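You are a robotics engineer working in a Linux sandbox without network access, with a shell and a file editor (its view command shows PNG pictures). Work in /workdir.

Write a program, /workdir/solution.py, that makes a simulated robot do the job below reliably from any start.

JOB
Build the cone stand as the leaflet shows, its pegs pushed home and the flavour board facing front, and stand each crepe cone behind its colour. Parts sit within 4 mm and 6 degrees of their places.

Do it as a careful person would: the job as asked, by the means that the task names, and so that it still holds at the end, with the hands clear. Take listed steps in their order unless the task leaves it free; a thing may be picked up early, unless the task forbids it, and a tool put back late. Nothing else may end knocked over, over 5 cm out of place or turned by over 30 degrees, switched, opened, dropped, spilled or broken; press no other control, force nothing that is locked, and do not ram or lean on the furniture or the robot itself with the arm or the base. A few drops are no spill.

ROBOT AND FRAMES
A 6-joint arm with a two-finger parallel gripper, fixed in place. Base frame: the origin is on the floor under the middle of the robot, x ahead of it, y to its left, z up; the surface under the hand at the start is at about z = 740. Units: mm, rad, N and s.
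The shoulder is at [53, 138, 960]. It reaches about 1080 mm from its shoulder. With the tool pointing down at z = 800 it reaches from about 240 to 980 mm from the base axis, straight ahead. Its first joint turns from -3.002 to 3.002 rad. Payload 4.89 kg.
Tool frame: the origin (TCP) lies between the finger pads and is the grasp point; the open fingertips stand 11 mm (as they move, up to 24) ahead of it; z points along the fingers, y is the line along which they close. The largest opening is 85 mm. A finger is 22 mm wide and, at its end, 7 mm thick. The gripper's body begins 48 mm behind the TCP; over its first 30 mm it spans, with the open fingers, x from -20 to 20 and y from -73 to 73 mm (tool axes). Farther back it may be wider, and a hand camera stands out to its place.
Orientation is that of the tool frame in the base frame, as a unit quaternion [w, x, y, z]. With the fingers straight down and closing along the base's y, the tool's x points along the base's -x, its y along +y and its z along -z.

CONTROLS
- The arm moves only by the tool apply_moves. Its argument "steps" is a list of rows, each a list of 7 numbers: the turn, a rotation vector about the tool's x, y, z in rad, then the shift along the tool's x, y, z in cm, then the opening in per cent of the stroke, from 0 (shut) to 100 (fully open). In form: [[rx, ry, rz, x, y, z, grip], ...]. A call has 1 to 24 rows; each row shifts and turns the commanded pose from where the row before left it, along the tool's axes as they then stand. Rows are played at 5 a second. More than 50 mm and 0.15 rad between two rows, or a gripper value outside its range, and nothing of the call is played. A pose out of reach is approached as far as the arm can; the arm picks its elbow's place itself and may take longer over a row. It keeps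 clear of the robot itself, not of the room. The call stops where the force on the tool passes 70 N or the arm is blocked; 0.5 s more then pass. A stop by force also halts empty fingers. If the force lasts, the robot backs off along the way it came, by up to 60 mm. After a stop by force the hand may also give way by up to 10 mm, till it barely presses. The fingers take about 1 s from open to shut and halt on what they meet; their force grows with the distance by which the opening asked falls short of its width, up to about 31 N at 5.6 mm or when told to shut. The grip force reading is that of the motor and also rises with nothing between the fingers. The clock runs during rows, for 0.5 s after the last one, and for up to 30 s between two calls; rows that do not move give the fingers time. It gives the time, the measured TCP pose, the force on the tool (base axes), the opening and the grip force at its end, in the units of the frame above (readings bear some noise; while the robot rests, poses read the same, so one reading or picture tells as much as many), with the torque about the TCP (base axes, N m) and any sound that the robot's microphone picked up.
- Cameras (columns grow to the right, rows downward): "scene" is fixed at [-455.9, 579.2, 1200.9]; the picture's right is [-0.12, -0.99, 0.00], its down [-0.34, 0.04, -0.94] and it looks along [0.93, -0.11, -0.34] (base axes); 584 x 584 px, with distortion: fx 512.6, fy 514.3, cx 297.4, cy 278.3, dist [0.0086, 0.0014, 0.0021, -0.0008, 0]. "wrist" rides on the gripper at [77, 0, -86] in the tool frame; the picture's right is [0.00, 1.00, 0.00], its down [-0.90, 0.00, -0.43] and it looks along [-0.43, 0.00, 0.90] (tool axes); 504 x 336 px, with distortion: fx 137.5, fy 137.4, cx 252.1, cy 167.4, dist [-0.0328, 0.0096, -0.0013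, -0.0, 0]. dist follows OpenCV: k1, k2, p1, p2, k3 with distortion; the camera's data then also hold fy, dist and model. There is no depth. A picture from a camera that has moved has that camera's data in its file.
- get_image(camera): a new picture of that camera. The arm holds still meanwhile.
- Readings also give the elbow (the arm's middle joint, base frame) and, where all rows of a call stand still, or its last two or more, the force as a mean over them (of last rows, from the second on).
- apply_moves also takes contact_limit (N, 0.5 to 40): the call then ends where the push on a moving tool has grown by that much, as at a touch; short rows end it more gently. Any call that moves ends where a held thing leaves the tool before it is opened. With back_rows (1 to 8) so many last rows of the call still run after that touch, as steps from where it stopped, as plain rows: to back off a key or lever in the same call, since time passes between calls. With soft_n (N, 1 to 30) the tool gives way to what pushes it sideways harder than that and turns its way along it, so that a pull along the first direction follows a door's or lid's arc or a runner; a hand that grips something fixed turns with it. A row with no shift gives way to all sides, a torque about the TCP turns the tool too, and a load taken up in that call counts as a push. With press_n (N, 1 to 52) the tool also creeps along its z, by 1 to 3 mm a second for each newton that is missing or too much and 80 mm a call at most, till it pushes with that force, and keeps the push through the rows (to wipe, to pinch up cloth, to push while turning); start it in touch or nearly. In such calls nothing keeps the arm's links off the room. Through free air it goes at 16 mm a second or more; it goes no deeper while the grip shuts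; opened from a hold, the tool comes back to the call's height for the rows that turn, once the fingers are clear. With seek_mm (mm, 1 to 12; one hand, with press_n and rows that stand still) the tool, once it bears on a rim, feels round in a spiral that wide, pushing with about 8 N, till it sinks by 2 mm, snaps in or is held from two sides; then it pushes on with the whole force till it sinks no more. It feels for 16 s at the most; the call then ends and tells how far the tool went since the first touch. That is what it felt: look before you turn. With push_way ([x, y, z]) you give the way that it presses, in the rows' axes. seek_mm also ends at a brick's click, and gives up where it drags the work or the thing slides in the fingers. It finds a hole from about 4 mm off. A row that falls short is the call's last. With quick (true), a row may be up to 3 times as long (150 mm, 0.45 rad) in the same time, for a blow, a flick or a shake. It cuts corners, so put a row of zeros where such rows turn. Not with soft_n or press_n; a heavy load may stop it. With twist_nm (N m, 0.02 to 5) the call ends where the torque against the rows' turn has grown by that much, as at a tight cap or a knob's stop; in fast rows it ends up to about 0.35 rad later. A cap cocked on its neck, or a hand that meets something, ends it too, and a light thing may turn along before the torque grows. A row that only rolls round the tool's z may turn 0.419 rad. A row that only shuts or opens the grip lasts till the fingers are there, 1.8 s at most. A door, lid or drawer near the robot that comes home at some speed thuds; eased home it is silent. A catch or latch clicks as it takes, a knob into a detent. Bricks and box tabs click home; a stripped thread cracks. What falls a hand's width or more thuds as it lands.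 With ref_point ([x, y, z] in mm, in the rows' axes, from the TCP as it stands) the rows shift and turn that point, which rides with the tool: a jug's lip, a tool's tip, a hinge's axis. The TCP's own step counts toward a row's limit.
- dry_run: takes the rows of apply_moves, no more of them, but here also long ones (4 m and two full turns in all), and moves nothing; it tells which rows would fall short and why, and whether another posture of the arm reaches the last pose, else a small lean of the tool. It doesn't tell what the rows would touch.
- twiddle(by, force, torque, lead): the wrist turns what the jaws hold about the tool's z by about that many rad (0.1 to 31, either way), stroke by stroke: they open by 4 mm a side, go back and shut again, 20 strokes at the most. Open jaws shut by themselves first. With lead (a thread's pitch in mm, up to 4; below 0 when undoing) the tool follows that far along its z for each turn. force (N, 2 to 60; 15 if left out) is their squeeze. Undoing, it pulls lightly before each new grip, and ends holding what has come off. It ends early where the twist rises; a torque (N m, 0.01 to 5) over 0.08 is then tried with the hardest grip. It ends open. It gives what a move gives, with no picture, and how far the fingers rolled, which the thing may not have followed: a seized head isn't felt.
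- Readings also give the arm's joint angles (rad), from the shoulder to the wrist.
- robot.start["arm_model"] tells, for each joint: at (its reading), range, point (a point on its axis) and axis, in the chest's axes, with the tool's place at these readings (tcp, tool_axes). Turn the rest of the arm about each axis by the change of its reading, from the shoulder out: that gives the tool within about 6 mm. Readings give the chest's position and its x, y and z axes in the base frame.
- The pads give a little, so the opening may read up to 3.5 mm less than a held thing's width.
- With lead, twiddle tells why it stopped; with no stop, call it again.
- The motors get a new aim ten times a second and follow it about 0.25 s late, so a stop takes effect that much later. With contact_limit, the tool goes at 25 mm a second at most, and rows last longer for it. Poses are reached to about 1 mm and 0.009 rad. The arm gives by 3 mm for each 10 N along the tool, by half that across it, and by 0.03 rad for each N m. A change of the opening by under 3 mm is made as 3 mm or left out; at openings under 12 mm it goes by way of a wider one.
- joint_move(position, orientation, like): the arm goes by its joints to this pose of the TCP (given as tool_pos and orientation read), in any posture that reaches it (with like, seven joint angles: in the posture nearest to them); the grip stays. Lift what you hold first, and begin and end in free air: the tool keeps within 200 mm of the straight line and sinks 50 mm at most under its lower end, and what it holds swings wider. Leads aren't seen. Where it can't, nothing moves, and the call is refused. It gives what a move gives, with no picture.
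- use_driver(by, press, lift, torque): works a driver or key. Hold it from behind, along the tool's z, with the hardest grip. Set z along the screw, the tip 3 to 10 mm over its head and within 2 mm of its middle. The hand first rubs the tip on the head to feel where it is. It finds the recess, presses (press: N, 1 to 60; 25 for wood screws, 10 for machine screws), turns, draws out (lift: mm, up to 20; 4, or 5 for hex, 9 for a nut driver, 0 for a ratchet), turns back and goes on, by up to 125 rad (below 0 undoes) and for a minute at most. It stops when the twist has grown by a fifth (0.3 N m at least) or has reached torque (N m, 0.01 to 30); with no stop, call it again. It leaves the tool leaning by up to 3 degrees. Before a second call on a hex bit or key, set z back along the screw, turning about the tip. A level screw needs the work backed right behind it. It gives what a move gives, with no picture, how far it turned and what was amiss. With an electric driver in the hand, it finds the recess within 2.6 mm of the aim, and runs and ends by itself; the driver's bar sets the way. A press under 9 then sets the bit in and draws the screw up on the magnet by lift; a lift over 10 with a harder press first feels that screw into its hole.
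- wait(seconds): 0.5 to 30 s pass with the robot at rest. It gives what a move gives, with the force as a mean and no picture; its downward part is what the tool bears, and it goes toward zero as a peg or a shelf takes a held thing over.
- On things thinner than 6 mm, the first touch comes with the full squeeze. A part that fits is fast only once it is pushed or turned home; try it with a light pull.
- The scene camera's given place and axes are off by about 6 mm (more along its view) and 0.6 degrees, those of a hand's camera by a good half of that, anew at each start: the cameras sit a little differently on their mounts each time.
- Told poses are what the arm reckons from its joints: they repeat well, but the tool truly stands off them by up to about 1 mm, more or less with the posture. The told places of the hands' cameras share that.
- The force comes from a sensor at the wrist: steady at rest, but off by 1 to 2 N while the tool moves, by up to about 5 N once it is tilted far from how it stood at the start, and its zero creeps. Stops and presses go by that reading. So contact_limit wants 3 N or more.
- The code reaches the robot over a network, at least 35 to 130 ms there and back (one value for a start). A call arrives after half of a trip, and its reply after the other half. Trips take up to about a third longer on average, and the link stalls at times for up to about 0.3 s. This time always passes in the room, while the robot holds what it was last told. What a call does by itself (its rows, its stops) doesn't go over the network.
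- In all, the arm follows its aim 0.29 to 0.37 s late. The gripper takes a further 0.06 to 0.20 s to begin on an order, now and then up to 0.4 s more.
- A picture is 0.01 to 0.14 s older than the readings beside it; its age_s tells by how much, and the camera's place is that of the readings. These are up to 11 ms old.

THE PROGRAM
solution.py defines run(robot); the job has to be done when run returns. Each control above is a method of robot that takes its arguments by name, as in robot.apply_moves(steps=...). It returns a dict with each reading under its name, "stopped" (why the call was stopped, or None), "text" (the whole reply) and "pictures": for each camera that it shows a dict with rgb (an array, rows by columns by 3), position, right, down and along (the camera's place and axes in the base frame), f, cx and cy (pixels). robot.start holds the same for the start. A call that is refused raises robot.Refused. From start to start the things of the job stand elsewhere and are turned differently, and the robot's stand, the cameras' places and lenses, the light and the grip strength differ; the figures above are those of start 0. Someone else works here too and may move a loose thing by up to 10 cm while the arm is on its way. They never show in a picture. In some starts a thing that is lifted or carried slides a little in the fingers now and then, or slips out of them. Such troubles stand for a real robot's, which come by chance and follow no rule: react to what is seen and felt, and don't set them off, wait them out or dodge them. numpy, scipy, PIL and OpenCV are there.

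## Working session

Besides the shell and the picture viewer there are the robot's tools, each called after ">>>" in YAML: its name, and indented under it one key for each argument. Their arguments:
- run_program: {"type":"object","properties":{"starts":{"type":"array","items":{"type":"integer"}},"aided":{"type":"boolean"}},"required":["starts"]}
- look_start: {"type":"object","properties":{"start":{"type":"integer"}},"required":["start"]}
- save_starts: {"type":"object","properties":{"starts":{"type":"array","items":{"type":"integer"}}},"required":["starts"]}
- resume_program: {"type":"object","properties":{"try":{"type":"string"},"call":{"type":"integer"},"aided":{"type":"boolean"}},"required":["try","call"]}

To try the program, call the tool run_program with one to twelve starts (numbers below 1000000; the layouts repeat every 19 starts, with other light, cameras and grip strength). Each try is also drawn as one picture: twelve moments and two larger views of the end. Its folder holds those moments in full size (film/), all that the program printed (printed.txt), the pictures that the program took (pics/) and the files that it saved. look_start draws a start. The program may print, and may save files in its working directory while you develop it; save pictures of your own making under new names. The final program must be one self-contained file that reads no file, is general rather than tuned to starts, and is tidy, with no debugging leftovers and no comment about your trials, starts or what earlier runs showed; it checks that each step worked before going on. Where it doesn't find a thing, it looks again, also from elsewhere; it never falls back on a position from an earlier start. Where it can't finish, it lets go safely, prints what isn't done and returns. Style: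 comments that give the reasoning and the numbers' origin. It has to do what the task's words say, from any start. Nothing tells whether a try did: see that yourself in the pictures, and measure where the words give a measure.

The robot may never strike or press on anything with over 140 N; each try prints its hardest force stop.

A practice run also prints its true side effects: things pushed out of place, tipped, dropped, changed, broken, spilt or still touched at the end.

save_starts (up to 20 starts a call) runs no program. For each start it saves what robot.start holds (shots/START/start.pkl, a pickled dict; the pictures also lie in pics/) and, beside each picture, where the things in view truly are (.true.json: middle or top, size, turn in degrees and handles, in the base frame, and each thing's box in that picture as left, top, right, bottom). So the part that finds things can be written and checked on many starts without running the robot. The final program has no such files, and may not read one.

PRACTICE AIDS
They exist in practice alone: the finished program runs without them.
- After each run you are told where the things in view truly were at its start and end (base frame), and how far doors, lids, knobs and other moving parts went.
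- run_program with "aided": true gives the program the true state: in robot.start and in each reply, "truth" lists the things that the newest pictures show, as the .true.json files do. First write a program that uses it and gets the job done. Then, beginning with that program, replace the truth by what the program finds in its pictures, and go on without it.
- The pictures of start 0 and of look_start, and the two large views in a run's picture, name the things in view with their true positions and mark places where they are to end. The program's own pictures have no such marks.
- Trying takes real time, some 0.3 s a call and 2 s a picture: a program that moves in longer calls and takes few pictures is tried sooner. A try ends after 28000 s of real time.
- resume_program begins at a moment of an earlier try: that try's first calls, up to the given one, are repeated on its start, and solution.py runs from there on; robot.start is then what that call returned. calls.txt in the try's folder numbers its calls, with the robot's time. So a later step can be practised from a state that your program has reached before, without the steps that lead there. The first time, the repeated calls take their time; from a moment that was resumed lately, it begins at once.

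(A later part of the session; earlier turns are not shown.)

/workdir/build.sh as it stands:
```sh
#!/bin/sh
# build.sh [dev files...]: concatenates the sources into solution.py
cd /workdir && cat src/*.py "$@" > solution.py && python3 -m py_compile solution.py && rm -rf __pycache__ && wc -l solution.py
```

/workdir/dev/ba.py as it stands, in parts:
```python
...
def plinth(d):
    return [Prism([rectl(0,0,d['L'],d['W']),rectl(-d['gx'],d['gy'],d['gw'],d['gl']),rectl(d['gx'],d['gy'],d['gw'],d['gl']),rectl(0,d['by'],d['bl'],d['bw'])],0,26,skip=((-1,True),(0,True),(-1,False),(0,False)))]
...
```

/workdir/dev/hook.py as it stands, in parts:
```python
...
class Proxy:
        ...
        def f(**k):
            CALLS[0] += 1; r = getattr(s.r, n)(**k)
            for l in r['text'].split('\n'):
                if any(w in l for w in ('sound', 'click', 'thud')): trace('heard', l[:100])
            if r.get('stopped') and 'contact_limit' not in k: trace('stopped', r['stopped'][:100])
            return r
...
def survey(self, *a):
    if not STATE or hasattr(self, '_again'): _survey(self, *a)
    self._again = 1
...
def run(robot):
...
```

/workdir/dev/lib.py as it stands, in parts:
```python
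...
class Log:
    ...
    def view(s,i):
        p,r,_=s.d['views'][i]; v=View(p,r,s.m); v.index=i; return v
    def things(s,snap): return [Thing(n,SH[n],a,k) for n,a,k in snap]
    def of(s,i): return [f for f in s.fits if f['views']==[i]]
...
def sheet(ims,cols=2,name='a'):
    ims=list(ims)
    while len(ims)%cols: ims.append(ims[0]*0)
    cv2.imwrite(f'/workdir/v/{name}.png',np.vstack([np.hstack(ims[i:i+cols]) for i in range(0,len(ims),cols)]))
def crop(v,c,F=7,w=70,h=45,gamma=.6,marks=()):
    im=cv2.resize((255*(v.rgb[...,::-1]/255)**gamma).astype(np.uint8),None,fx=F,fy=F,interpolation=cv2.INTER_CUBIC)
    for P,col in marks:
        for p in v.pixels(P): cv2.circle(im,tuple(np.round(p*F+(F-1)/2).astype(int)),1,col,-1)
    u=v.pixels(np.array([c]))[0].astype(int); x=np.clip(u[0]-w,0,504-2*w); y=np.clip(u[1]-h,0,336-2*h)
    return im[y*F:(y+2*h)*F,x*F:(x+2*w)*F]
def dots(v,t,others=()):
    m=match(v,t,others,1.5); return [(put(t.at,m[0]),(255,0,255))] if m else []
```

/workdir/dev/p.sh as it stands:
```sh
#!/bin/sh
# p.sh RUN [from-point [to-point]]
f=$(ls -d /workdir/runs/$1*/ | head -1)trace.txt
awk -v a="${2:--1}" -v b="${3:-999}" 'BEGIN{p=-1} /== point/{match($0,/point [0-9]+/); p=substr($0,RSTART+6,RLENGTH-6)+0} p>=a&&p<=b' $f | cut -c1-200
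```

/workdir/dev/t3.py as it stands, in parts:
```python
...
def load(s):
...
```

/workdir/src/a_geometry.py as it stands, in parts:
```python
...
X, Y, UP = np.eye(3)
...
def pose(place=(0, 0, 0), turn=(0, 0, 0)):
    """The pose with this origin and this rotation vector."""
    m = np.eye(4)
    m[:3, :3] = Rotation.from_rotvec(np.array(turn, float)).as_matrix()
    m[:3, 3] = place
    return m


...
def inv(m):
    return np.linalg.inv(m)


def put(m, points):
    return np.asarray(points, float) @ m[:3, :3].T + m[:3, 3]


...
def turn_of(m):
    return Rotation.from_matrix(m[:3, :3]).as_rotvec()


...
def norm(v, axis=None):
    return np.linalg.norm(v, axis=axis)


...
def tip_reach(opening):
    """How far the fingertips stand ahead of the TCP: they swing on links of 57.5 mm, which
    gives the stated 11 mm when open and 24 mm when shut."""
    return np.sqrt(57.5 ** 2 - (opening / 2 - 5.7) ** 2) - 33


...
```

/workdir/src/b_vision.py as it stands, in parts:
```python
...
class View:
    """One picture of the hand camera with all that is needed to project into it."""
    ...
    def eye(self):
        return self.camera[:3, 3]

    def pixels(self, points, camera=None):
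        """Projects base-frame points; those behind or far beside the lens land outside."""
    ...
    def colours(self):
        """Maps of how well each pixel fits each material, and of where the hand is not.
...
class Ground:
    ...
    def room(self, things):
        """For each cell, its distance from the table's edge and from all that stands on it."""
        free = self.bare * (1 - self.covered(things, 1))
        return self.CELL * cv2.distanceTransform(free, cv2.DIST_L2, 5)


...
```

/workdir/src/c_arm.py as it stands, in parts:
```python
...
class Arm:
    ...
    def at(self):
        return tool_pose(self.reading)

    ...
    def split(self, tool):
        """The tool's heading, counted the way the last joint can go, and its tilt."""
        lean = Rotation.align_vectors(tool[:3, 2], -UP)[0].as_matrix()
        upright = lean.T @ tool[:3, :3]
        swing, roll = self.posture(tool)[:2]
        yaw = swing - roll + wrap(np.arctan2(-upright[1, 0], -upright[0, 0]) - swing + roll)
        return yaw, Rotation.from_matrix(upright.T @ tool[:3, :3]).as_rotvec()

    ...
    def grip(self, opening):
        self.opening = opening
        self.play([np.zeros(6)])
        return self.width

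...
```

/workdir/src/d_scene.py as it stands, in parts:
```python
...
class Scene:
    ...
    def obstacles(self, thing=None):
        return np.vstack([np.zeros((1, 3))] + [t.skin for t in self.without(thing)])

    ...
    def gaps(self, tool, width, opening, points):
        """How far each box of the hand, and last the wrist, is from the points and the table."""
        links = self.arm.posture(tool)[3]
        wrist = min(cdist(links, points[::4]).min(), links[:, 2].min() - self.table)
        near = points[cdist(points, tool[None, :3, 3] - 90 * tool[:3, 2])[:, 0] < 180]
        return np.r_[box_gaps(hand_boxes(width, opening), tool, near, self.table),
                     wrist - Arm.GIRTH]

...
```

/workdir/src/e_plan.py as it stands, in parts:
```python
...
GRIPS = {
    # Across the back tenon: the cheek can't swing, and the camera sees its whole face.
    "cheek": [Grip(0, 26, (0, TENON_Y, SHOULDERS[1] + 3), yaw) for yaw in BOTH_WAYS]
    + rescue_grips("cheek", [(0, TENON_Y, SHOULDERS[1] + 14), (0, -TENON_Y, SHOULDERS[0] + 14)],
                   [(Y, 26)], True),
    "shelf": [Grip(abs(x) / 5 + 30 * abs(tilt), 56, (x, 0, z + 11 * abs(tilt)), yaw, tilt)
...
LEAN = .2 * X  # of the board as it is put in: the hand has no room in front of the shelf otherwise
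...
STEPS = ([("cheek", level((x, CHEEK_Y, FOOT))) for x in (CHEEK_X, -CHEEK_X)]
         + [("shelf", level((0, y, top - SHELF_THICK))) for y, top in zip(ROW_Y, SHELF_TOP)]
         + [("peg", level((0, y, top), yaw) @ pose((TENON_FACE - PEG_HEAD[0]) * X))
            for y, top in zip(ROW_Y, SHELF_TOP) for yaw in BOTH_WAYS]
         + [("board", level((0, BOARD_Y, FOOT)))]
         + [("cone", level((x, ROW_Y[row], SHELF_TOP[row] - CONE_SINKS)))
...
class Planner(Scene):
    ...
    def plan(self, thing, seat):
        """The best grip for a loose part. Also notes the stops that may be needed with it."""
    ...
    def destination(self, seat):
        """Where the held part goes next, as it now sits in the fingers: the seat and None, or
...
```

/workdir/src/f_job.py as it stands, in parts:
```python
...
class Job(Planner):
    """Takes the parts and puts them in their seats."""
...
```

```bash
cd /workdir && cat src/f_job.py
```

```text
# -------------------------------------------------------------------------------------- job

def slanted(end, rise):
    """Turns a long part about one of its ends so that the other one rises by so much."""
    return pose(end, rise / 2 / (end @ end) * np.cross(UP, end)) @ pose(-end)


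class Job(Planner):
    """Takes the parts and puts them in their seats."""
    ATTEMPTS = 12  # for one step; each regrip and each search after a drop counts as one

    # ---------------------------------------------------------------------------- taking

    def choose(self, name, seat):
        """The loose part for this seat: one that has fallen, else the nearest."""
        for thing in self.loose:
            if not thing.known:
                self.search(thing)
        parts = [t for t in self.loose if t.name == name]
        unread = [t for t in parts if name in ("board", "cone") and not t.colour
                  and self.upright(t)]
        if unread:
            views = self.look_around(np.mean([t.place for t in unread], 0), 300, 130)
            for thing in unread:
                self.spot(thing, views)
            if name == "board":
                self.read_board(unread[0], views)
            else:
                self.read_cones(unread, views)
            trace("colours", *[t.colour for t in unread])
            if not unread[0].colour:
                unread[0].known = False
                raise Trouble(f"the colours of the {name} could not be read")
        if name == "cone":
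            board = next(t for t in self.built if t.name == "board")
            parts = [t for t in parts
                     if t.colour == board.colour[round(seat[0, 3] / HOLE_PITCH) + 1]]
        if not parts:
            self.survey()
            raise Trouble(f"a {name} is missing")
        return min(parts, key=lambda t: (self.upright(t),
                                         norm(t.place - (self.plinth.at @ seat)[:3, 3])))

    def approach(self, thing, seat):
        """Comes down over the part in two stages, measuring it at each, till it is seen to stay
        where it is. Returns the grip, and the way back from it that clears the part."""
        for _ in range(5):
            grip = self.plan(thing, seat)
            self.arm.opening = grip.opening
            skin = put(inv(grip.tool), thing.shape.skin)
            back = pose((skin[abs(skin[:, 0]) < 20, 2].min() - 8 - tip_reach(grip.opening)) * UP)
            # Right over the board the camera would see only its edge.
            aside = -40 * thing.at[:3, 1] * (thing.name == "board" and grip.width < 10)
            for height, slack in ((70, 8), (0, 3)):
                before = thing.at @ grip.tool
                view = self.look_from(shifted(before @ back, height * UP + aside))
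                if not self.spot(thing, [view]):
                    thing.known = False
                    raise Trouble(f"the {thing.name} is no longer where it was")
                if norm(put(thing.at @ grip.tool, X * 30) - put(before, X * 30)) > slack:
                    break
            else:
                return grip, back
        raise Trouble(f"the {thing.name} could not be measured")

    def take(self, thing, seat):
        arm = self.arm
        grip, back = self.approach(thing, seat)
        tool = thing.at @ grip.tool
        thing.known = False  # till it is held, as the fingers may upset it
        arm.move(tool @ back, step=20)
        if not arm.go(tool, step=5, contact_limit=6):
            if norm((arm.at - tool)[:3, 3]) > 3:
                raise Trouble(f"the fingers met something on their way to the {thing.name}")
            arm.by(pose(2 * UP))  # off the table: the fingertips advance as they shut
        # A crepe is soft: 3 mm under its width the pads hold it with a few newtons.
        width = arm.grip(grip.width - 3 if thing.name == "cone" else 0)
        trace("gripped", width, arm.reading["gripper_force"], arm.force)
        if abs(width - grip.width) > 2.5:
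            raise Trouble(f"the fingers missed the {thing.name}")
        self.loose.remove(thing)
        self.held, self.grip, self.hold = thing, grip, inv(arm.at) @ thing.at
        self.square()
        thing.known, thing.sunk, arm.least_width = True, 0., grip.width - 2.6
        arm.move(shifted(arm.aim, min(LIFTS[thing.name], 80) * UP), step=10)
        trace("lifted", arm.width, arm.force)
        self.see_held(self.look())

    def release(self, known):
        """Books the held part as loose, at the pose in which it left the fingers."""
        thing, self.held, self.arm.least_width = self.held, None, -np.inf
        thing.at, thing.known = self.arm.at @ self.hold, known
        self.loose.append(thing)

    def let_go(self, known=True):
        self.release(known)
        self.arm.grip(self.grip.width + 6)
        self.arm.move(self.arm.aim @ pose(-45 * UP), step=8)

    def set_down(self, at):
        """Puts the held part down for the time being. It is looked at anew before it is used."""
        self.travel(self.arm.pulled_in(shifted(at @ inv(self.hold), 25 * UP))
                    if lean_of(at) > .1 or self.held.name != "cone"
                    else shifted(at @ inv(self.hold), 90 * UP))
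        self.see_held(self.look())
        self.arm.move(shifted(at @ inv(self.hold), self.arm.aim[2, 3] * UP
                              - (at @ inv(self.hold))[2, 3] * UP), step=10)
        if self.bring(shifted(at, 8 * UP), step=5, contact_limit=3):
            self.poke(shifted(at, -4 * UP * (self.held.name != "cone")), 3)
        self.arm.by(pose(self.arm.force.clip(0, 3) * UP / 3))
        self.let_go(known=False)

    # --------------------------------------------------------------------------- placing

    def tool_for(self, seat, offset=(0, 0, 0)):
        """The tool pose that puts the held part at the seat, plus an offset in the stand's axes."""
        return self.plinth.at @ pose(offset) @ seat @ inv(self.hold)

    def miss(self, seat):
        """How far the held part stands from its seat, in the stand's axes."""
        return (inv(self.plinth.at) @ self.arm.at @ self.hold - seat)[:3, 3]

    def hover(self, seat, offset):
        """Brings the held part near its seat, and measures both till neither changes."""
        for extra in (40, 0, 0, 0, 0):
            goal = self.tool_for(seat, offset + extra * UP)
            if goal[2, 2] > -.5:
                raise Trouble(f"the {self.held.name} has swung in the fingers")
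            view = self.look_from(goal)
            self.see_held(view)
            if not self.see_stand([view]):
                self.see_stand(self.look_around(self.plinth.place, 440))
            elif not extra and norm((self.tool_for(seat, offset) - goal)[:3, 3]) < 1.5:
                return
        raise Trouble(f"the {self.held.name} could not be lined up")

    def bring(self, at, **options):
        """Moves the held part to this pose."""
        return self.arm.by(at @ inv(self.arm.at @ self.hold), **options)

    def poke(self, at, limit=4):
        """Moves the held part slowly to this pose, and tells whether it met nothing."""
        arm = self.arm  # trace
        torque, z = arm.torque, arm.at[2, 3]  # trace
        free = self.bring(at, step=1.5, contact_limit=limit)
        trace("poke", free, arm.at[2, 3] - z, arm.force, arm.torque - torque)
        return free

    def expect(self, seat, slack=4):
        """Checks that the held part has come to rest at its seat."""
        trace("after", self.miss(seat), self.arm.force, self.arm.torque)
        if norm(self.miss(seat)) > slack:
            self.arm.by(pose(35 * UP), step=4)
            raise Trouble(f"the {self.held.name} did not go home")

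    def near_end(self, end):
        """Of the held part's two ends, the one toward the camera."""
        return max(end, -end, key=lambda e: put(self.hold, e)[0])

    def dip(self, start, end, by):
        """Centres the held part's lower end at its start pose, and lowers it from there."""
        arm = self.arm
        arm.move(shifted(start @ inv(self.hold), 6 * UP), step=10)
        arm.centre(put(self.hold, end), put(start, end))
        trace("centred", put(inv(start) @ arm.at @ self.hold, end) - end, turn_of(inv(start) @ arm.at @ self.hold))
        return self.poke(shifted(arm.at @ self.hold, by))

    def find_groove(self, seat, lean, end, across, line_up):
        """Dips one corner of a plate into its groove, 4.5 mm short of the groove's end. The
        groove is 1.2 mm wider than the plate, so tries 0.8 mm apart can't step over it.
        Returns the pose in which the plate's foot is level with the rim."""
        for i, side in enumerate((0, .8, -.8, 1.6, -1.6, 2.4, -2.4)):
            if i in (0, 1, 3, 5):
                line_up()
            rim = self.plinth.at @ seat @ pose(side * across + GROOVE_DEPTH * UP, lean)
            start = rim @ pose(5 * UP - 4.5 * end / norm(end)) @ slanted(end, 15)
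            if self.dip(start, end, -(9.5 if norm(lean) else 12) * rim[:3, 2]):
                return rim
            self.arm.by(pose(12 * UP), step=4)
        raise Trouble(f"the {self.held.name} did not find its groove")

    def set_cheek(self, seat):
        """One corner first, then to that end of the groove, then level and down."""
        rim = self.find_groove(seat, 0 * X, 70 * Y, X,
                               lambda: self.hover(seat, (GROOVE_DEPTH + 14) * UP))
        self.bring(rim @ pose(.8 * Y - 7 * UP) @ slanted(70 * Y, 13), step=2)
        trace("wall", self.miss(seat), self.arm.force, self.arm.torque)
        self.poke(rim @ pose(1.2 * Y - 8 * UP), 6)
        self.poke(rim @ pose(-(GROOVE_DEPTH + 6) * UP), 8)
        self.expect(seat)

    def set_shelf(self, seat):
        """Onto one tenon after the other: the cheeks have play in their grooves, so the first
        one leans along when the second slot is brought over its tenon."""
        end = self.near_end(CHEEK_X * X)
        firsts, seconds = [0, .7, -.7, 1.4, -1.4], [0, .7, -.7, 1.4, -1.4]
        while firsts and seconds:
            self.hover(seat, (TENON_HEIGHT + 14) * UP + 55 * np.sign(seat[1, 3]) * Y)
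            top = self.plinth.at @ seat @ pose(TENON_HEIGHT * UP)
            second = top @ pose(seconds[0] * X)
            torque = self.arm.torque
            if not (self.dip(top @ pose((firsts[0], 0, 3)) @ slanted(end, 9), end, -8 * UP)
                    and self.unstrained(torque)):
                firsts.pop(0)
            elif not all(self.poke(second @ at) and self.unstrained(torque)
                         for at in (pose(-5 * UP) @ slanted(end, 8), pose(-7 * UP))):
                seconds.pop(0)
            else:
                self.poke(top @ pose(-(TENON_HEIGHT + 5) * UP), 8)
                return self.expect(seat)
            self.arm.by(pose(14 * UP), step=4)
        raise Trouble("the shelf did not find its tenons")

    def unstrained(self, torque):
        """A part that is blocked far from the pads turns in them, at about 0.2 N m, before the
        force stops the move."""
        return abs((self.arm.torque - torque) @ self.arm.at[:3, 1]) < .12

    def set_peg(self, seat):
        """Feels for the shelf with the peg, and slides it along the shelf till it binds. Its
        shank is 21 mm long, so it starts 25 mm out."""
        arm, out = self.arm, seat[:3, 0]
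        self.hover(seat, 27 * out + 14 * UP)
        if self.poke(self.plinth.at @ pose(25 * out - 8 * UP) @ seat, 3):
            arm.by(pose(self.plinth.at[:3, :3] @ (8 * out)), step=4)
            raise Trouble("the peg did not meet the shelf")
        height = self.miss(seat)[2]
        trace("height", height)
        self.hold = self.hold @ pose(-height * UP)
        arm.centre(PADS[:3, 3], put(self.tool_for(seat, 25 * out + .5 * UP), PADS[:3, 3]))
        # The stand begins to slide at about 6 N.
        self.poke(self.plinth.at @ pose(-1 * out + .5 * UP) @ seat, 4)
        trace("pushed", self.miss(seat))
        if self.miss(seat) @ out > 19:
            arm.by(pose(self.plinth.at[:3, :3] @ (12 * out)), step=3)
            raise Trouble("the peg did not enter its hole")

    def set_board(self, seat):
        """Leaning, the board goes 4.5 mm into its groove, where it stands by itself."""
        def line_up():
            # Seen edge-on, the board's height in the fingers is unsure by 5 mm. So it is felt,
            # on the strip of the plinth in front of the groove.
            self.hover(seat, (GROOVE_DEPTH + 14) * UP - 20 * Y)
            strip = self.plinth.at @ seat @ pose(GROOVE_DEPTH * UP - 5.5 * Y, LEAN)
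            self.bring(shifted(strip, 12 * UP), step=6)
            if self.poke(shifted(strip, -12 * UP)):
                raise Trouble("the board did not meet the plinth")
            error = self.miss(seat)[2] - GROOVE_DEPTH - 4 * LEAN[0]
            trace("felt", error)
            self.hold = self.hold @ pose(-error * UP)
            self.arm.by(pose(11 * UP), step=4)

        end = self.near_end(90 * X)
        rim = self.find_groove(seat @ pose(-.45 * Y), LEAN, end, Y, line_up)
        self.bring(rim @ pose(end / 150 - 4.5 * UP) @ slanted(end, 13), step=2)
        trace("wall", self.miss(seat), self.arm.force, self.arm.torque)
        self.poke(rim @ pose(end / 110 - 4.5 * UP), 6)
        trace("in", self.miss(seat), self.arm.force, self.arm.torque)

    def set_cone(self, seat):
        """The tip has 16 mm to spare all round, and the cone centres itself as it sinks."""
        self.hover(seat, (CONE_SINKS + 12) * UP)
        self.arm.move(self.tool_for(seat, 25 * UP), step=8, contact_limit=3)
        self.see_held(self.look())
        self.poke(self.plinth.at @ seat, 3)
        self.expect(seat, 7)

    # ------------------------------------------------------------- pressing and checking

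    def flat_hand(self, seat):
        """A function that gives the pose of the hand at a seat, with its fingertips at a point
        of the seat's frame and closing along its x, the way round that suits the last joint."""
        def tool(tips, width=0, yaw=QUARTER):
            return self.plinth.at @ seat @ Grip(0, width, tips, yaw).tool

        if abs(self.arm.posture(tool(0 * X))[1]) < 2.6:
            return tool
        return lambda tips, width=0: tool(tips, width, -QUARTER)

    def press_peg(self, peg, seat):
        """The stand is too light to take the push, so the fingers pinch the peg's head against
        the tenon. They pass over the shank, and follow the middle of what is between them.
        The peg is home when their opening is that of head and tenon together."""
        arm, tool, home = self.arm, self.flat_hand(seat), PEG_HEAD[1] - PEG_HEAD[0] + 9
        proud = max((inv(self.plinth.at @ seat) @ peg.at)[0, 3], 0)

        def pinch(proud):
            return tool((PEG_HEAD[1] + (proud - home) / 2, 0, 9.5), home)

        arm.opening = home + proud + 14
        self.see_stand([self.look_from(shifted(pinch(proud), 25 * UP))])
        arm.move(shifted(pinch(proud), 15 * UP), step=10)
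        arm.move(pinch(proud), step=3, contact_limit=6)
        for left in np.linspace(proud, 0, int(proud / 3.5) + 2):
            arm.opening = home + left
            arm.move(pinch(left), rest=2)
        width = arm.grip(0)
        trace("pinched", proud, width, arm.reading["gripper_force"], arm.force)
        arm.grip(width + 10)
        arm.move(shifted(arm.aim, 30 * UP), step=10)
        return abs(width - home) < 2.5

    def press_board(self, board, seat):
        """With shut fingers, pushes the board upright so that it sinks, and presses on both of
        its ends to feel their height. An end that rides on the rim is pushed off it."""
        arm, tool, top = self.arm, self.flat_hand(seat), BOARD_HEIGHT

        def nudge(start, end):
            self.travel(tool((*start, top + 30)))
            arm.move(tool((*start, top + 3)), step=5, contact_limit=4)
            arm.go(tool((*end, top + 3)), step=2, contact_limit=4)
            arm.move(tool((*np.add(start, end) / 2, top + 30)), step=8)

        def height(x):
            arm.move(tool((x, -9, top + 30)), step=15)
            if arm.go(tool((x, -9, top + 8)), step=5, contact_limit=4):
                arm.go(tool((x, -9, top - 4)), step=2, contact_limit=6)
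            felt = (arm.at - tool((x, -9, top)))[2, 3]
            arm.move(tool((x, -9, top + 30)), step=10)
            return felt

        arm.opening = 0.
        self.see_stand([self.look_from(tool((0, -36, top + 60)))])
        # A finger is 22 mm wide, and the two are 14 mm thick together.
        nudge((0, -36), (0, -16.5))
        for _ in range(2):
            left, right = height(-60), height(60)
            trace("board top", left, right)
            if abs(left - right) < 5:
                break
            side = np.sign(right - left)
            trace("BOARD HIGH", left, right)
            nudge((side * 110, -9), (side * 96.5, -9))
        return max(abs(left), abs(right)) < 2.5

    def sits(self, thing, seat, views=None):
        """Whether the part is seen in its seat."""
        if not views:
            views = [self.look_from(shifted(self.arm.aim, 15 * UP))]
            self.see_stand(views)
        trial = thing.copy(self.plinth.at @ seat)
        score = fit([trial], views, self.without(thing), (3, 3, 3, .03, .03, .03),
                    frame=level(trial.middle))
        shift, turn = trial.offset(self.plinth.at @ seat)
        trace("sits", score, shift, turn)
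        return score > SEEN and norm(shift) < 4.5 and turn < .08

    def nearly_seated(self, thing, seat):
        """Whether a loose part lies so near its seat that at most a push is lacking."""
        shift, turn = thing.offset(self.plinth.at @ seat)
        middle, slack, slant = {"peg": ((8.5, 0, 0), (11, 2.5, 3), .15),
                                "board": ((0, -4, 7), (6, 8, 10), .3)}.get(thing.name, (0, 3, .08))
        return turn < slant and all(abs(shift @ (self.plinth.at @ seat)[:3, :3] - middle) < slack)

    def unbuild(self, thing):
        trace("UNBUILD", thing.name)
        self.built.remove(thing)
        self.loose.append(thing)
        thing.known = False

    def review(self):
        """Looks the stand over, and takes back steps whose parts have been upset. Only those of
        the kind that came last can be: the others are held by what came after them."""
        exposed = [t for t in self.built
                   if t.name == self.built[-1].name and t.name in ("cheek", "shelf", "cone")]
        if exposed:
            views = self.look_around(self.plinth.place, 400)
            self.see_stand(views)
            for thing in exposed:
                if not self.sits(thing, STEPS[thing.step][1], views):
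                    self.unbuild(thing)

    # ----------------------------------------------------------------------------- steps

    def open_steps(self):
        return sorted(set(range(len(STEPS))) - {thing.step for thing in self.built})

    def attempt(self, step):
        """Brings a part to this step's seat, or to a stop on its way there."""
        name, seat = STEPS[step]
        thing = self.held or self.choose(name, seat)
        if self.held or not self.nearly_seated(thing, seat):
            if not self.held:
                self.take(thing, seat)
            seat, stop = self.destination(seat)
            if seat is None:
                return self.set_down(stop)
            getattr(self, "set_" + name)(seat)
            self.let_go()
        elif name not in ("peg", "board"):
            self.arm.aim = self.arm.at
        self.loose.remove(thing)
        self.built.append(thing)
        thing.step, done = step, False
        try:
            done = getattr(self, "press_" + name, self.sits)(thing, seat)
        finally:
            if done:
                thing.at = self.plinth.at @ seat
            else:
                self.unbuild(thing)

    def recover(self, trouble):
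        """Gets the hand clear after a failed attempt."""
        arm = self.arm
        if isinstance(trouble, Dropped) and self.held:
            self.release(known=False)
        if not self.held:
            arm.grip(min(arm.width + 8, 85))
            arm.go(arm.pulled_in(shifted(arm.aim @ pose(-30 * UP), 60 * UP)), step=15)

    def build(self):
        """Works through the open steps, and looks the stand over after a drop and at the end."""
        self.survey()
        attempts, reviews, trouble = [0] * len(STEPS), 0, None
        while self.open_steps():
            step = self.open_steps()[0]
            attempts[step] += 1
            if attempts[step] > self.ATTEMPTS:
                raise Trouble(f"the {STEPS[step][0]} could not be put in its place")
            try:
                if trouble:
                    last, trouble = trouble, None
                    self.recover(last)
                    if isinstance(last, Dropped):
                        self.review()
                        step = self.open_steps()[0]
                self.attempt(step)
                if not self.open_steps() and reviews < 2:
                    reviews += 1
                    self.review()
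            except Trouble as error:
                trace("DROPPED" if isinstance(error, Dropped) else "TROUBLE", STEPS[step][0], error, self.arm.at[:3, 3])
                trouble = error

    def withdraw(self):
        """Puts down what is still held, and takes the hand back to where it began."""
        try:
            if self.held:
                holes = [at for at in self.holes if self.held.name == "cone"
                         and not self.is_taken(self.held.copy(at))]
                self.set_down(self.easiest(self.held, holes[0], self.grip, self.obstacles(),
                                           tool=inv(self.hold))[1] if holes else self.as_it_hangs())
            self.travel(tool_pose(self.arm.robot.start))
        except Trouble as trouble:
            self.recover(trouble)


def run(robot):
    job = Job(robot)
    try:
        job.build()
    except Trouble as trouble:
        print(f"Stopped, as {trouble}.")
    job.withdraw()
    lacking = [STEPS[step][0] for step in job.open_steps()]
    print(f"Not in place: {', '.join(lacking)}." if lacking else "The stand is built and filled.")
```

```bash
cd /workdir && ls runs && cat > dev/t6.py <<'EOF'
exec(open('/workdir/dev/lib.py').read())
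L=Log(sys.argv[1])
for p in L.d['points'][:2]: print(p['tag'],p['view'],list(p['job'].keys()), p['job'].get('loose')[:1])
EOF
python3 dev/t6.py 015_start6
```

```text
002_start1
003_start0
004_start0
005_start0
006_start0
006_start1
006_start2
006_start3
006_start4
006_start5
006_start6
006_start7
006_start8
006_start9
007_start4
008_start4
009_start4
010_start4
011_start4
012_start4
013_start1
013_start5
013_start6
013_start8
014_start6
014_start8
015_start6
015_start8
cheek 11 ['table', 'plinth', 'loose', 'built', 'fixtures', 'held', 'grip', 'hold', 'order'] [('T', {'name': 'shelf', 'at': array([[ -0.73,  -0.68,   0.  , 210.36],
       [  0.68,  -0.73,   0.  , 419.78],
       [  0.  ,   0.  ,   1.  , 740.63],
       [  0.  ,   0.  ,   0.  ,   1.  ]]), 'sunk': 0, 'colour': None, 'fallen': False}, 'shelf')]
cheek 18 ['table', 'plinth', 'loose', 'built', 'fixtures', 'held', 'grip', 'hold', 'order'] [('T', {'name': 'shelf', 'at': array([[ -0.73,  -0.68,   0.  , 210.36],
       [  0.68,  -0.73,   0.  , 419.78],
       [  0.  ,   0.  ,   1.  , 740.63],
       [  0.  ,   0.  ,   0.  ,   1.  ]]), 'sunk': 0, 'colour': None, 'fallen': False}, 'shelf')]
```

```bash
cd /workdir && cat >> dev/lib.py <<'EOF'
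class Fake:
    Refused=KeyError
    def __init__(s,start): s.start=start
def replay(run,start=None):
    """A Job whose survey has been run on a log's first pictures."""
    L=Log(run); n=run.split('start')[1]
    job=Job(Fake(pickle.load(open(f'/workdir/shots/{int(n)%19}/start.pkl','rb'))))
    it=iter(range(999))
    def look_from(goal):
        p,r,_=L.d['views'][next(it)]; job.arm.reading=r; job.arm.aim=job.arm.at; return View(p,r,job.arm.mount)
    job.look_from=look_from
    job.survey(); return job,L
EOF
cat > dev/t6.py <<'EOF'
exec(open('/workdir/dev/lib.py').read())
t0=time.time()
job,L=replay(sys.argv[1]); print('survey',time.time()-t0)
cv2.imwrite('/workdir/v/a.png',np.hstack([job.ground.bare[240:,200:560]*255,job.ground.room(job.things)[240:,200:560].clip(0,255)]))
for step,(name,seat) in enumerate(STEPS):
    t0=time.time()
    thing=min([t for t in job.loose if t.name==name],key=lambda t:norm(t.place-(job.plinth.at@seat)[:3,3]))
    try: grip=job.plan(thing,seat)
    except Trouble as e: print(e); grip=GRIPS[name][0]
    job.loose.remove(thing); job.held,job.grip,job.hold=thing,grip,inv(grip.tool)
    s,stop=job.destination(seat)
    if s is not None:
        off=pose(13.5*UP,LEAN) if name=='board' else np.eye(4)
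        print('    gaps seat',job.gaps(job.plinth.at@s@off@grip.tool,grip.width,grip.width+6,job.obstacles()).round(),'take',job.gaps(thing.at@grip.tool,grip.width,grip.opening,job.obstacles()).round(), '%.1fs'%(time.time()-t0))
    else: print('STOP',stop[:3,3])
    thing.at=job.plinth.at@seat; job.built.append(thing); job.held=None
EOF
python3 dev/t6.py 015_start6 | grep -v discover
```

```text
calibration [0.6535087719298246, 0.9166666666666666]
survey 29.72957158088684
plan cheek 0.0 0 [-0.  0. -1.] 0
    gaps seat [ 95.  95.  96.  99.  99.  99.  99.  99. 205.] take [ 41.  40.  37.  44.  53.  99.  99.  81. 183.] 0.0s
plan cheek 0.0 0 [-0.  0. -1.] 0
    gaps seat [ 99.  99.  99.  99.  99.  99.  99.  99. 226.] take [ 99.  99.  99.  99.  99.  99.  99.  99. 280.] 0.0s
plan shelf 1.5625000000000018 0.0 [-0.  0. -1.] 0
    gaps seat [ 97.  96.  90.  90.  88.  91.  73.  60. 170.] take [  2.   8.  40.  56.  72.  99.  99.  99. 160.] 0.0s
plan shelf 1.5625 0.0 [-0.  0. -1.] 0
    gaps seat [ 97.  96.  93.  94.  97.  99.  87.  76. 196.] take [  2.   8.  33.  45.  45.  73.  93.  95. 132.] 0.0s
plan peg 15.090016166972624 0 [-0.  0. -1.] 0
    gaps seat [  2.   1.   3.   6.  14.  75.  72.  74. 159.] take [ 2.  8. 25. 10.  2. 32. 48. 82. 99.] 0.1s
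plan peg 8.690016166972416 0 [-0.  0. -1.] 0
    gaps seat [  2.   1.   3.   6.  14.  75.  66.  81. 159.] take [  2.   8.  21.  37.  52.  99.  83.  99. 131.] 0.0s
plan peg 6.361989138015748 0 [-0.  0. -1.] 0
    gaps seat [  2.   1.  22.  39.  54.  99.  94.  94. 189.] take [  2.   8.  36.  21.   9.  47.  81.  45. 103.] 0.0s
plan peg 6.162499999999991 0 [-0.  0. -1.] 0
    gaps seat [  2.   1.  22.  39.  54.  99.  94.  94. 189.] take [  2.   8.  40.  57.  72.  99.  99.  99. 178.] 0.0s
plan board 8.100780788242027 0.0 [-0.  0. -1.] 0
    gaps seat [ 33.  15.  -0.  12.  27.  85.  65.  68. 165.] take [ 46.  52.  84.  99.  99.  99.  99.  99. 105.] 0.0s
plan cone -3.3306690738754696e-15 0.0 [-0.  0. -1.] 0
    gaps seat [ 71.  66.  65.  71.  85.  99.  99.  99. 228.] take [ 20.  17.  15.  27.  40.  85.  69.  70. 167.] 0.1s
plan cone -3.3306690738754696e-15 0.0 [-0.  0. -1.] 0
    gaps seat [ 33.  35.  34.  38.  48.  90.  65.  99. 173.] take [ 29.  27.  20.  26.  40.  90.  66.  53. 175.] 0.1s
plan cone -3.3306690738754696e-15 0.0 [-0.  0. -1.] 0
    gaps seat [ 33.  35.  34.  38.  48.  90.  98.  69. 173.] take [ 20.  17.  15.  27.  40.  89.  69.  75. 170.] 0.1s
plan cone -6.661338147750939e-15 0.0 [-0.  0. -1.] 0
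    gaps seat [ 26.  24.  19.  13.  12.  54.  75.  29. 137.] take [ 29.  27.  20.  26.  40.  90.  66.  99. 175.] 0.2s
plan cone 0.30430586335467763 0.0 [-0.  0. -1.] 0
    gaps seat [ 13.   8.  10.   9.   8.  49.  32.  84. 137.] take [ 21.  18.  16.  28.  41.  89.  70.  99. 175.] 0.2s
plan cone 0.3043058633546743 0.0 [-0.  0. -1.] 0
    gaps seat [ 13.   8.  10.   9.   8.  49.  64.  29. 137.] take [ 99.  99.  99.  99.  99.  99.  99.  99. 231.] 0.2s[ WARN:0@30.447] global loadsave.cpp:1063 imwrite_ Unsupported depth image for selected encoder is fallbacked to CV_8U.
```

View /workdir/v/a.png

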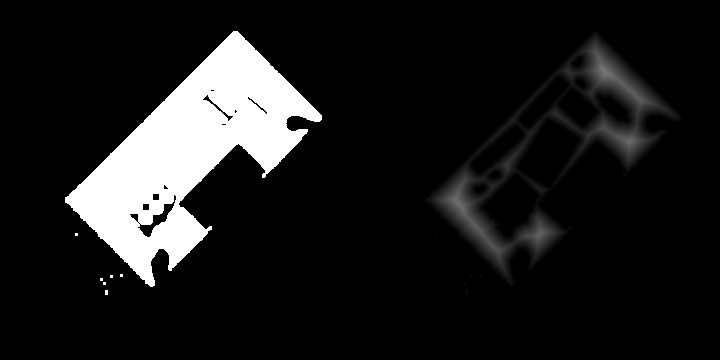

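```bash
cd /workdir && ./build.sh dev/hook.py
```

```text
2161 solution.py
```

>>> run_program:
  starts: [6,8]
  aided: true

```text
start 6: the program ran to its end; ended at 1013 s after 537 calls; force stops 0; side effects: none; picture: runs/016_start6/film.png
truly, at the start (base frame, mm): stand plinth middle [468.0, 443.0, 753.0], turned -32.0 degrees; stand cheek middle [219.0, 607.0, 825.0], turned -42.0 degrees; stand cheek middle [261.0, 570.0, 825.0], turned -42.0 degrees; cone shelf middle [211.0, 420.0, 746.0], turned -43.0 degrees; locking peg middle [9.0, 591.0, 748.0], turned -36.0 degrees; locking peg middle [576.0, 170.0, 748.0], turned 114.0 degrees; red crepe cone middle [737.0, 280.0, 814.0], turned -45.0 degrees; yellow crepe cone middle [735.0, 174.0, 814.0], turned -45.0 degrees; brown crepe cone middle [631.0, 279.0, 814.0], turned -45.0 degrees; cone shelf middle [448.0, 188.0, 746.0], turned -49.0 degrees; locking peg middle [119.0, 605.0, 748.0], turned -139.0 degrees; locking peg middle [644.0, 102.0, 748.0], turned -70.0 degrees; red crepe cone middle [789.0, 227.0, 814.0], turned -45.0 degrees; yellow crepe cone middle [683.0, 227.0, 814.0], turned -45.0 degrees; brown crepe cone middle [685.0, 333.0, 814.0], turned -45.0 degrees; flavour board middle [244.0, 767.0, 773.0], turned 50.0 degrees
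truly, at the end (base frame, mm): stand plinth middle [468.0, 443.0, 753.0], turned -32.0 degrees; stand cheek middle [378.0, 511.0, 829.0], turned -32.0 degrees; stand cheek middle [568.0, 393.0, 829.0], turned -32.0 degrees; cone shelf middle [493.0, 483.0, 886.0], turned 148.0 degrees; locking peg middle [395.0, 543.0, 900.0], turned 148.0 degrees; locking peg middle [552.0, 360.0, 860.0], turned -30.0 degrees; red crepe cone middle [435.0, 519.0, 886.0], turned -3.0 degrees; yellow crepe cone middle [454.0, 421.0, 846.0], turned -153.0 degrees; brown crepe cone middle [512.0, 385.0, 846.0], turned 132.0 degrees; cone shelf middle [454.0, 421.0, 846.0], turned 148.0 degrees; locking peg middle [356.0, 481.0, 860.0], turned 148.0 degrees; locking peg middle [590.0, 422.0, 900.0], turned -32.0 degrees; red crepe cone middle [396.0, 456.0, 846.0], turned 41.0 degrees; yellow crepe cone middle [493.0, 483.0, 886.0], turned -153.0 degrees; brown crepe cone middle [550.0, 447.0, 886.0], turned -4.0 degrees; flavour board middle [428.0, 379.0, 777.0], turned -32.0 degrees
The stand is built and filled.
built 15 cpu 161 SWUNG peg 0.67|TROUBLE peg the peg has swung in the fingers [319.6 503.8 893.5]

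start 8: the program ran to its end; ended at 862 s after 501 calls; force stops 0; side effects: none; picture: runs/016_start8/film.png
truly, at the start (base frame, mm): stand plinth middle [497.0, 416.0, 753.0], turned -51.0 degrees; stand cheek middle [291.0, 609.0, 825.0], turned -43.0 degrees; stand cheek middle [332.0, 571.0, 825.0], turned -43.0 degrees; cone shelf middle [240.0, 361.0, 746.0], turned -54.0 degrees; locking peg middle [96.0, 553.0, 748.0], turned 121.0 degrees; locking peg middle [631.0, -5.0, 748.0], turned -49.0 degrees; red crepe cone middle [700.0, 226.0, 814.0], turned -46.0 degrees; yellow crepe cone middle [697.0, 120.0, 814.0], turned -46.0 degrees; brown crepe cone middle [594.0, 226.0, 814.0], turned -46.0 degrees; cone shelf middle [482.0, 132.0, 746.0], turned -40.0 degrees; locking peg middle [123.0, 643.0, 748.0], turned 108.0 degrees; locking peg middle [691.0, 11.0, 748.0], turned -36.0 degrees; red crepe cone middle [752.0, 173.0, 814.0], turned -46.0 degrees; yellow crepe cone middle [646.0, 173.0, 814.0], turned -46.0 degrees; brown crepe cone middle [649.0, 279.0, 814.0], turned -46.0 degrees; flavour board middle [276.0, 710.0, 773.0], turned 47.0 degrees
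truly, at the end (base frame, mm): stand plinth middle [497.0, 417.0, 753.0], turned -52.0 degrees; stand cheek middle [435.0, 511.0, 829.0], turned -52.0 degrees; stand cheek middle [574.0, 336.0, 829.0], turned -52.0 degrees; cone shelf middle [476.0, 401.0, 846.0], turned 128.0 degrees; locking peg middle [404.0, 491.0, 860.0], turned 127.0 degrees; locking peg middle [548.0, 310.0, 860.0], turned -51.0 degrees; red crepe cone middle [491.0, 499.0, 886.0], turned -24.0 degrees; yellow crepe cone middle [476.0, 401.0, 846.0], turned -25.0 degrees; brown crepe cone middle [518.0, 347.0, 846.0], turned 116.0 degrees; cone shelf middle [534.0, 446.0, 886.0], turned 128.0 degrees; locking peg middle [462.0, 537.0, 900.0], turned 128.0 degrees; locking peg middle [605.0, 356.0, 900.0], turned -52.0 degrees; red crepe cone middle [434.0, 454.0, 846.0], turned 21.0 degrees; yellow crepe cone middle [534.0, 446.0, 886.0], turned -96.0 degrees; brown crepe cone middle [576.0, 393.0, 886.0], turned 173.0 degrees; flavour board middle [437.0, 370.0, 777.0], turned -52.0 degrees
The stand is built and filled.
built 15 cpu 98
```

```bash
cd /workdir && grep -n "SWUNG" runs/016_start6/trace.txt; grep -n "== point" runs/016_start6/trace.txt | head -12; dev/p.sh 016_start6 4 7
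```

```text
122:#45 SWUNG peg 0.67
20:== point 0 cheek call 22 t 35.40
39:== point 1 cheek call 51 t 115.00
58:== point 2 shelf call 80 t 158.90
77:== point 3 shelf call 106 t 204.00
96:== point 4 peg call 133 t 250.60
113:== point 5 peg call 169 t 320.80
126:== point 6 peg call 186 t 347.60
129:== point 7 peg call 196 t 381.60
152:== point 8 peg call 249 t 500.10
169:== point 9 peg call 284 t 566.20
186:== point 10 board call 319 t 637.80
216:== point 11 cone call 378 t 739.00
== point 4 peg call 133 t 250.60
plan peg 15.09 0 [-0.0 0.0 -1.0] 0
#35 spot peg 0.88 [-1.3 -1.4 0.0]
#36 spot peg 0.71 [-0.308 0.281 0.000]
gripped 16.10 36.90 [-0.200 -0.200 0.300]
lifted 16.10 [-0.400 -0.200 0.100]
#37 held 0.26 [-0.000 -0.000 -0.000] [-0.000 0.000 -0.000] [0.283 0.000 -0.425]
#38 held 0.51 [-0.000 0.000 -0.000] [-0.000 0.000 0.000] [0.283 0.000 -0.425]
stand 0.75 [-0.7 -0.7 0.1] 0.001
#39 held 0.47 [-0.000 0.000 -0.000] [-0.000 0.000 0.000] [0.283 0.000 -0.425]
stand 0.69 [-0.275 0.259 -0.077] 0.000
poke False -13.80 [0.000 -0.200 0.300] [-0.010 -0.020 0.000]
height -0.69
poke True 0.50 [1.9 -1.9 0.2] [-0.020 -0.140 -0.020]
pushed [-0.8 0.0 0.4]
#40 stand 0.76 [0.5 -0.7 -0.9] -0.001
pinched 0 25.50 36.60 [1.1 -1.3 3.3]
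== point 5 peg call 169 t 320.80
plan peg 8.69 0 [-0.0 0.0 -1.0] 0
#41 spot peg 0.86 [0.9 1.0 0.0]
#42 spot peg 0.79 [0.159 0.434 0.000]
gripped 16.10 37.00 [0.2 0.0 0.8]
lifted 16.10 [-0.100 -0.200 -0.300]
#43 held 0.36 [-0.000 -0.000 -0.000] [-0.000 0.000 -0.000] [-0.7 0.0 0.3]
#44 held 0.51 [-0.000 -0.000 -0.000] [0.000 0.000 -0.000] [-0.7 0.0 0.3]
stand 0.68 [0.3 1.8 0.4] 0.003
#45 SWUNG peg 0.67
held 0.67 [-0.1 0.0 6.5] [0.0 1.1 0.0] [-0.2 0.0 7.2]
stand 0.85 [-0.452 0.057 0.431] -0.000
TROUBLE peg the peg has swung in the fingers [319.6 503.8 893.5]
== point 6 peg call 186 t 347.60
#46 held 0.15 [0.000 -0.000 0.000] [-0.000 0.000 -0.000] [-0.2 0.0 7.2]
poke True -11.80 [-0.400 -0.500 0.300] [0.010 -0.090 0.010]
== point 7 peg call 196 t 381.60
searching peg [522.1 167.8 756.2]
#47 #48 #49 #50 stand 0.79 [-0.2 -1.7 -0.5] -0.003
locate peg [87.7 81.5 536.7 166.6 748.5 0.0 0.0 1.0] [81.5 81.5 536.6 166.7 750.2 0.0 0.0 1.0] [76.4 85.1 527.7 172.4 758.7 -1.0 0.0 0.0]
#51 #52 #53 #54 stand 0.86 [0.269 -0.087 -0.371] 0.005
locate peg [79.3 78.9 537.2 165.9 748.5 0.0 0.0 1.0] [79.9 78.2 537.2 165.9 748.5 0.0 0.0 1.0] [79.7 77.7 537.2 165.9 748.5 0.0 0.0 1.0]
found [537.2 165.9 748.5] [0.0 0.0 1.0] truth (537.00 165.00 748.00) 0
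plan peg 8.69 0 [-0.0 0.0 -1.0] 0
#55 spot peg 0.91 [0.039 -0.278 0.000]
#56 spot peg 0.86 [-0.305 0.142 0.000]
gripped 16.10 36.70 [-0.300 -0.300 0.400]
lifted 16.10 [-0.7 -0.2 0.1]
#57 held 0.47 [-0.000 -0.000 0.000] [-0.000 -0.000 0.000] [-0.029 0.000 -0.225]
#58 held 0.71 [-0.0 0.0 0.6] [0.000 0.000 -0.000] [-0.030 0.000 0.409]
stand 0.77 [1.2 0.9 1.0] -0.005
#59 held 0.60 [-0.000 -0.000 0.011] [0.000 0.000 -0.000] [-0.030 -0.000 0.419]
stand 0.71 [-0.076 -0.393 0.068] -0.001
poke False -15.30 [-0.2 0.3 1.1] [-0.010 0.000 -0.020]
height -1.54
poke True 0.000 [-0.8 -0.2 0.1] [0.020 0.020 -0.030]
pushed [1.1 -0.3 0.1]
#60 stand 0.79 [-1.4 0.2 -0.5] 0.003
pinched 0 25.50 36.50 [-1.1 -0.2 1.1]
```

```bash
cd /workdir && cat > dev/t7.py <<'EOF'
exec(open('/workdir/dev/lib.py').read())
L=Log(sys.argv[1]); ims=[]
for i in map(int,sys.argv[2:]):
    v=L.view(i); f=L.of(i)[0]; t=L.things(f['start'])[0]
    ims.append(crop(v,t.middle,F=7,w=32,h=28,marks=dots(v,t,[t])))
sheet(ims,3)
EOF
python3 dev/t7.py 016_start6 37 38 39 43 45 58
```

```text
(no output)
```

View /workdir/v/a.png

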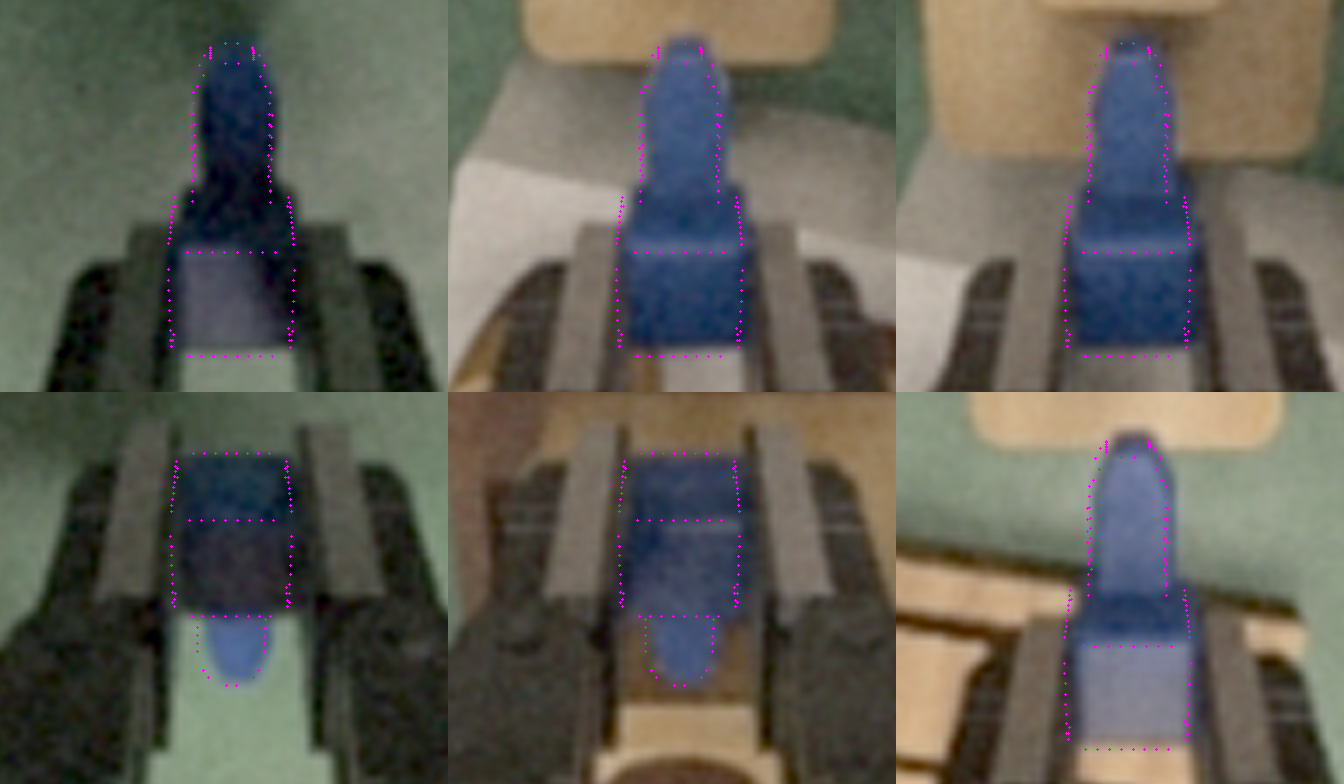

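```bash
cd /workdir && for r in 016_start6 016_start8; do echo $r; grep -A1 "centred" runs/$r/trace.txt | grep poke | cut -c1-12 | tr '\n' ' '; echo; done; cat > dev/t8.py <<'EOF'
exec(open('/workdir/dev/lib.py').read())
def trace(*a): pass
def finger_off(v):
    # mirror symmetry of the fingers about the tool's xz plane: best y offset
    w=85; tip=tip_reach(85)
    g=v.colours()['green']; best=[]
    ys=np.arange(36,62,.25); zs=np.arange(-15,9,2.)
    for d in np.arange(-3,3.01,.1):
        P=np.array([[(11,y+d,z) for y in ys] for z in zs]); Q=np.array([[(11,-y+d,z) for y in ys] for z in zs])
        out=[]
        for A in (P,Q):
            uv=v.pixels(put(v.tool,A)).astype(np.float32); im=cv2.remap(np.log(v.rgb[...,1]+10),uv[...,0],uv[...,1],cv2.INTER_CUBIC); out.append(np.diff(im,axis=1))
        best.append(((out[0]*out[1]).sum(),d))
    return max(best)[1]
for r in sys.argv[1:]:
    L=Log(r); 
    print(r,'mount',L.m.error[:3,3],turn_of(L.m.error)*1000,[round(finger_off(L.view(i)),1) for i in (0,1,2,3,7,8)])
EOF
python3 dev/t8.py 012_start4 013_start1 013_start5 013_start6 014_start8 016_start6 016_start8
```

```text
016_start6
poke True -1 poke True -1 poke True -8 poke True -7 poke True -8 
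016_start8
poke True -1 poke True -1 poke True -7 poke True -7 poke True -9 Traceback (most recent call last):
  File "/workdir/dev/t8.py", line 16, in <module>
    L=Log(r);
  File "<string>", line 20, in __init__
KeyError: 'mount'
```

```bash
cd /workdir && python3 dev/t8.py 013_start1 013_start5 013_start6 014_start8 016_start6 016_start8
```

```text
013_start1 mount [ 0.37 -0.97  0.35] [ 4.89 -1.8   8.01] [np.float64(-0.4), np.float64(-0.3), np.float64(-0.3), np.float64(-0.3), np.float64(-0.2), np.float64(-0.4)]
013_start5 mount [ 1.13 -1.01 -5.86] [ 7.49 -1.08 -4.35] [np.float64(-0.8), np.float64(-0.7), np.float64(-0.6), np.float64(-0.7), np.float64(-0.7), np.float64(-0.6)]
013_start6 mount [-0.15  4.35  0.24] [-0.47 -3.15 -1.5 ] [np.float64(1.0), np.float64(1.0), np.float64(1.1), np.float64(1.0), np.float64(1.0), np.float64(0.9)]
014_start8 mount [ 0.36  0.72 -4.05] [ 9.43 -9.37  6.8 ] [np.float64(-0.6), np.float64(-0.6), np.float64(-0.6), np.float64(-0.6), np.float64(-0.6), np.float64(-0.6)]
016_start6 mount [-0.14  4.08 -0.23] [-2.18 -2.43 -2.86] [np.float64(1.0), np.float64(1.1), np.float64(1.1), np.float64(1.1), np.float64(1.0), np.float64(1.0)]
016_start8 mount [ 0.69  0.77 -4.02] [ 9.6  -8.65  2.46] [np.float64(0.0), np.float64(0.1), np.float64(0.0), np.float64(0.0), np.float64(0.0), np.float64(0.0)]
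```

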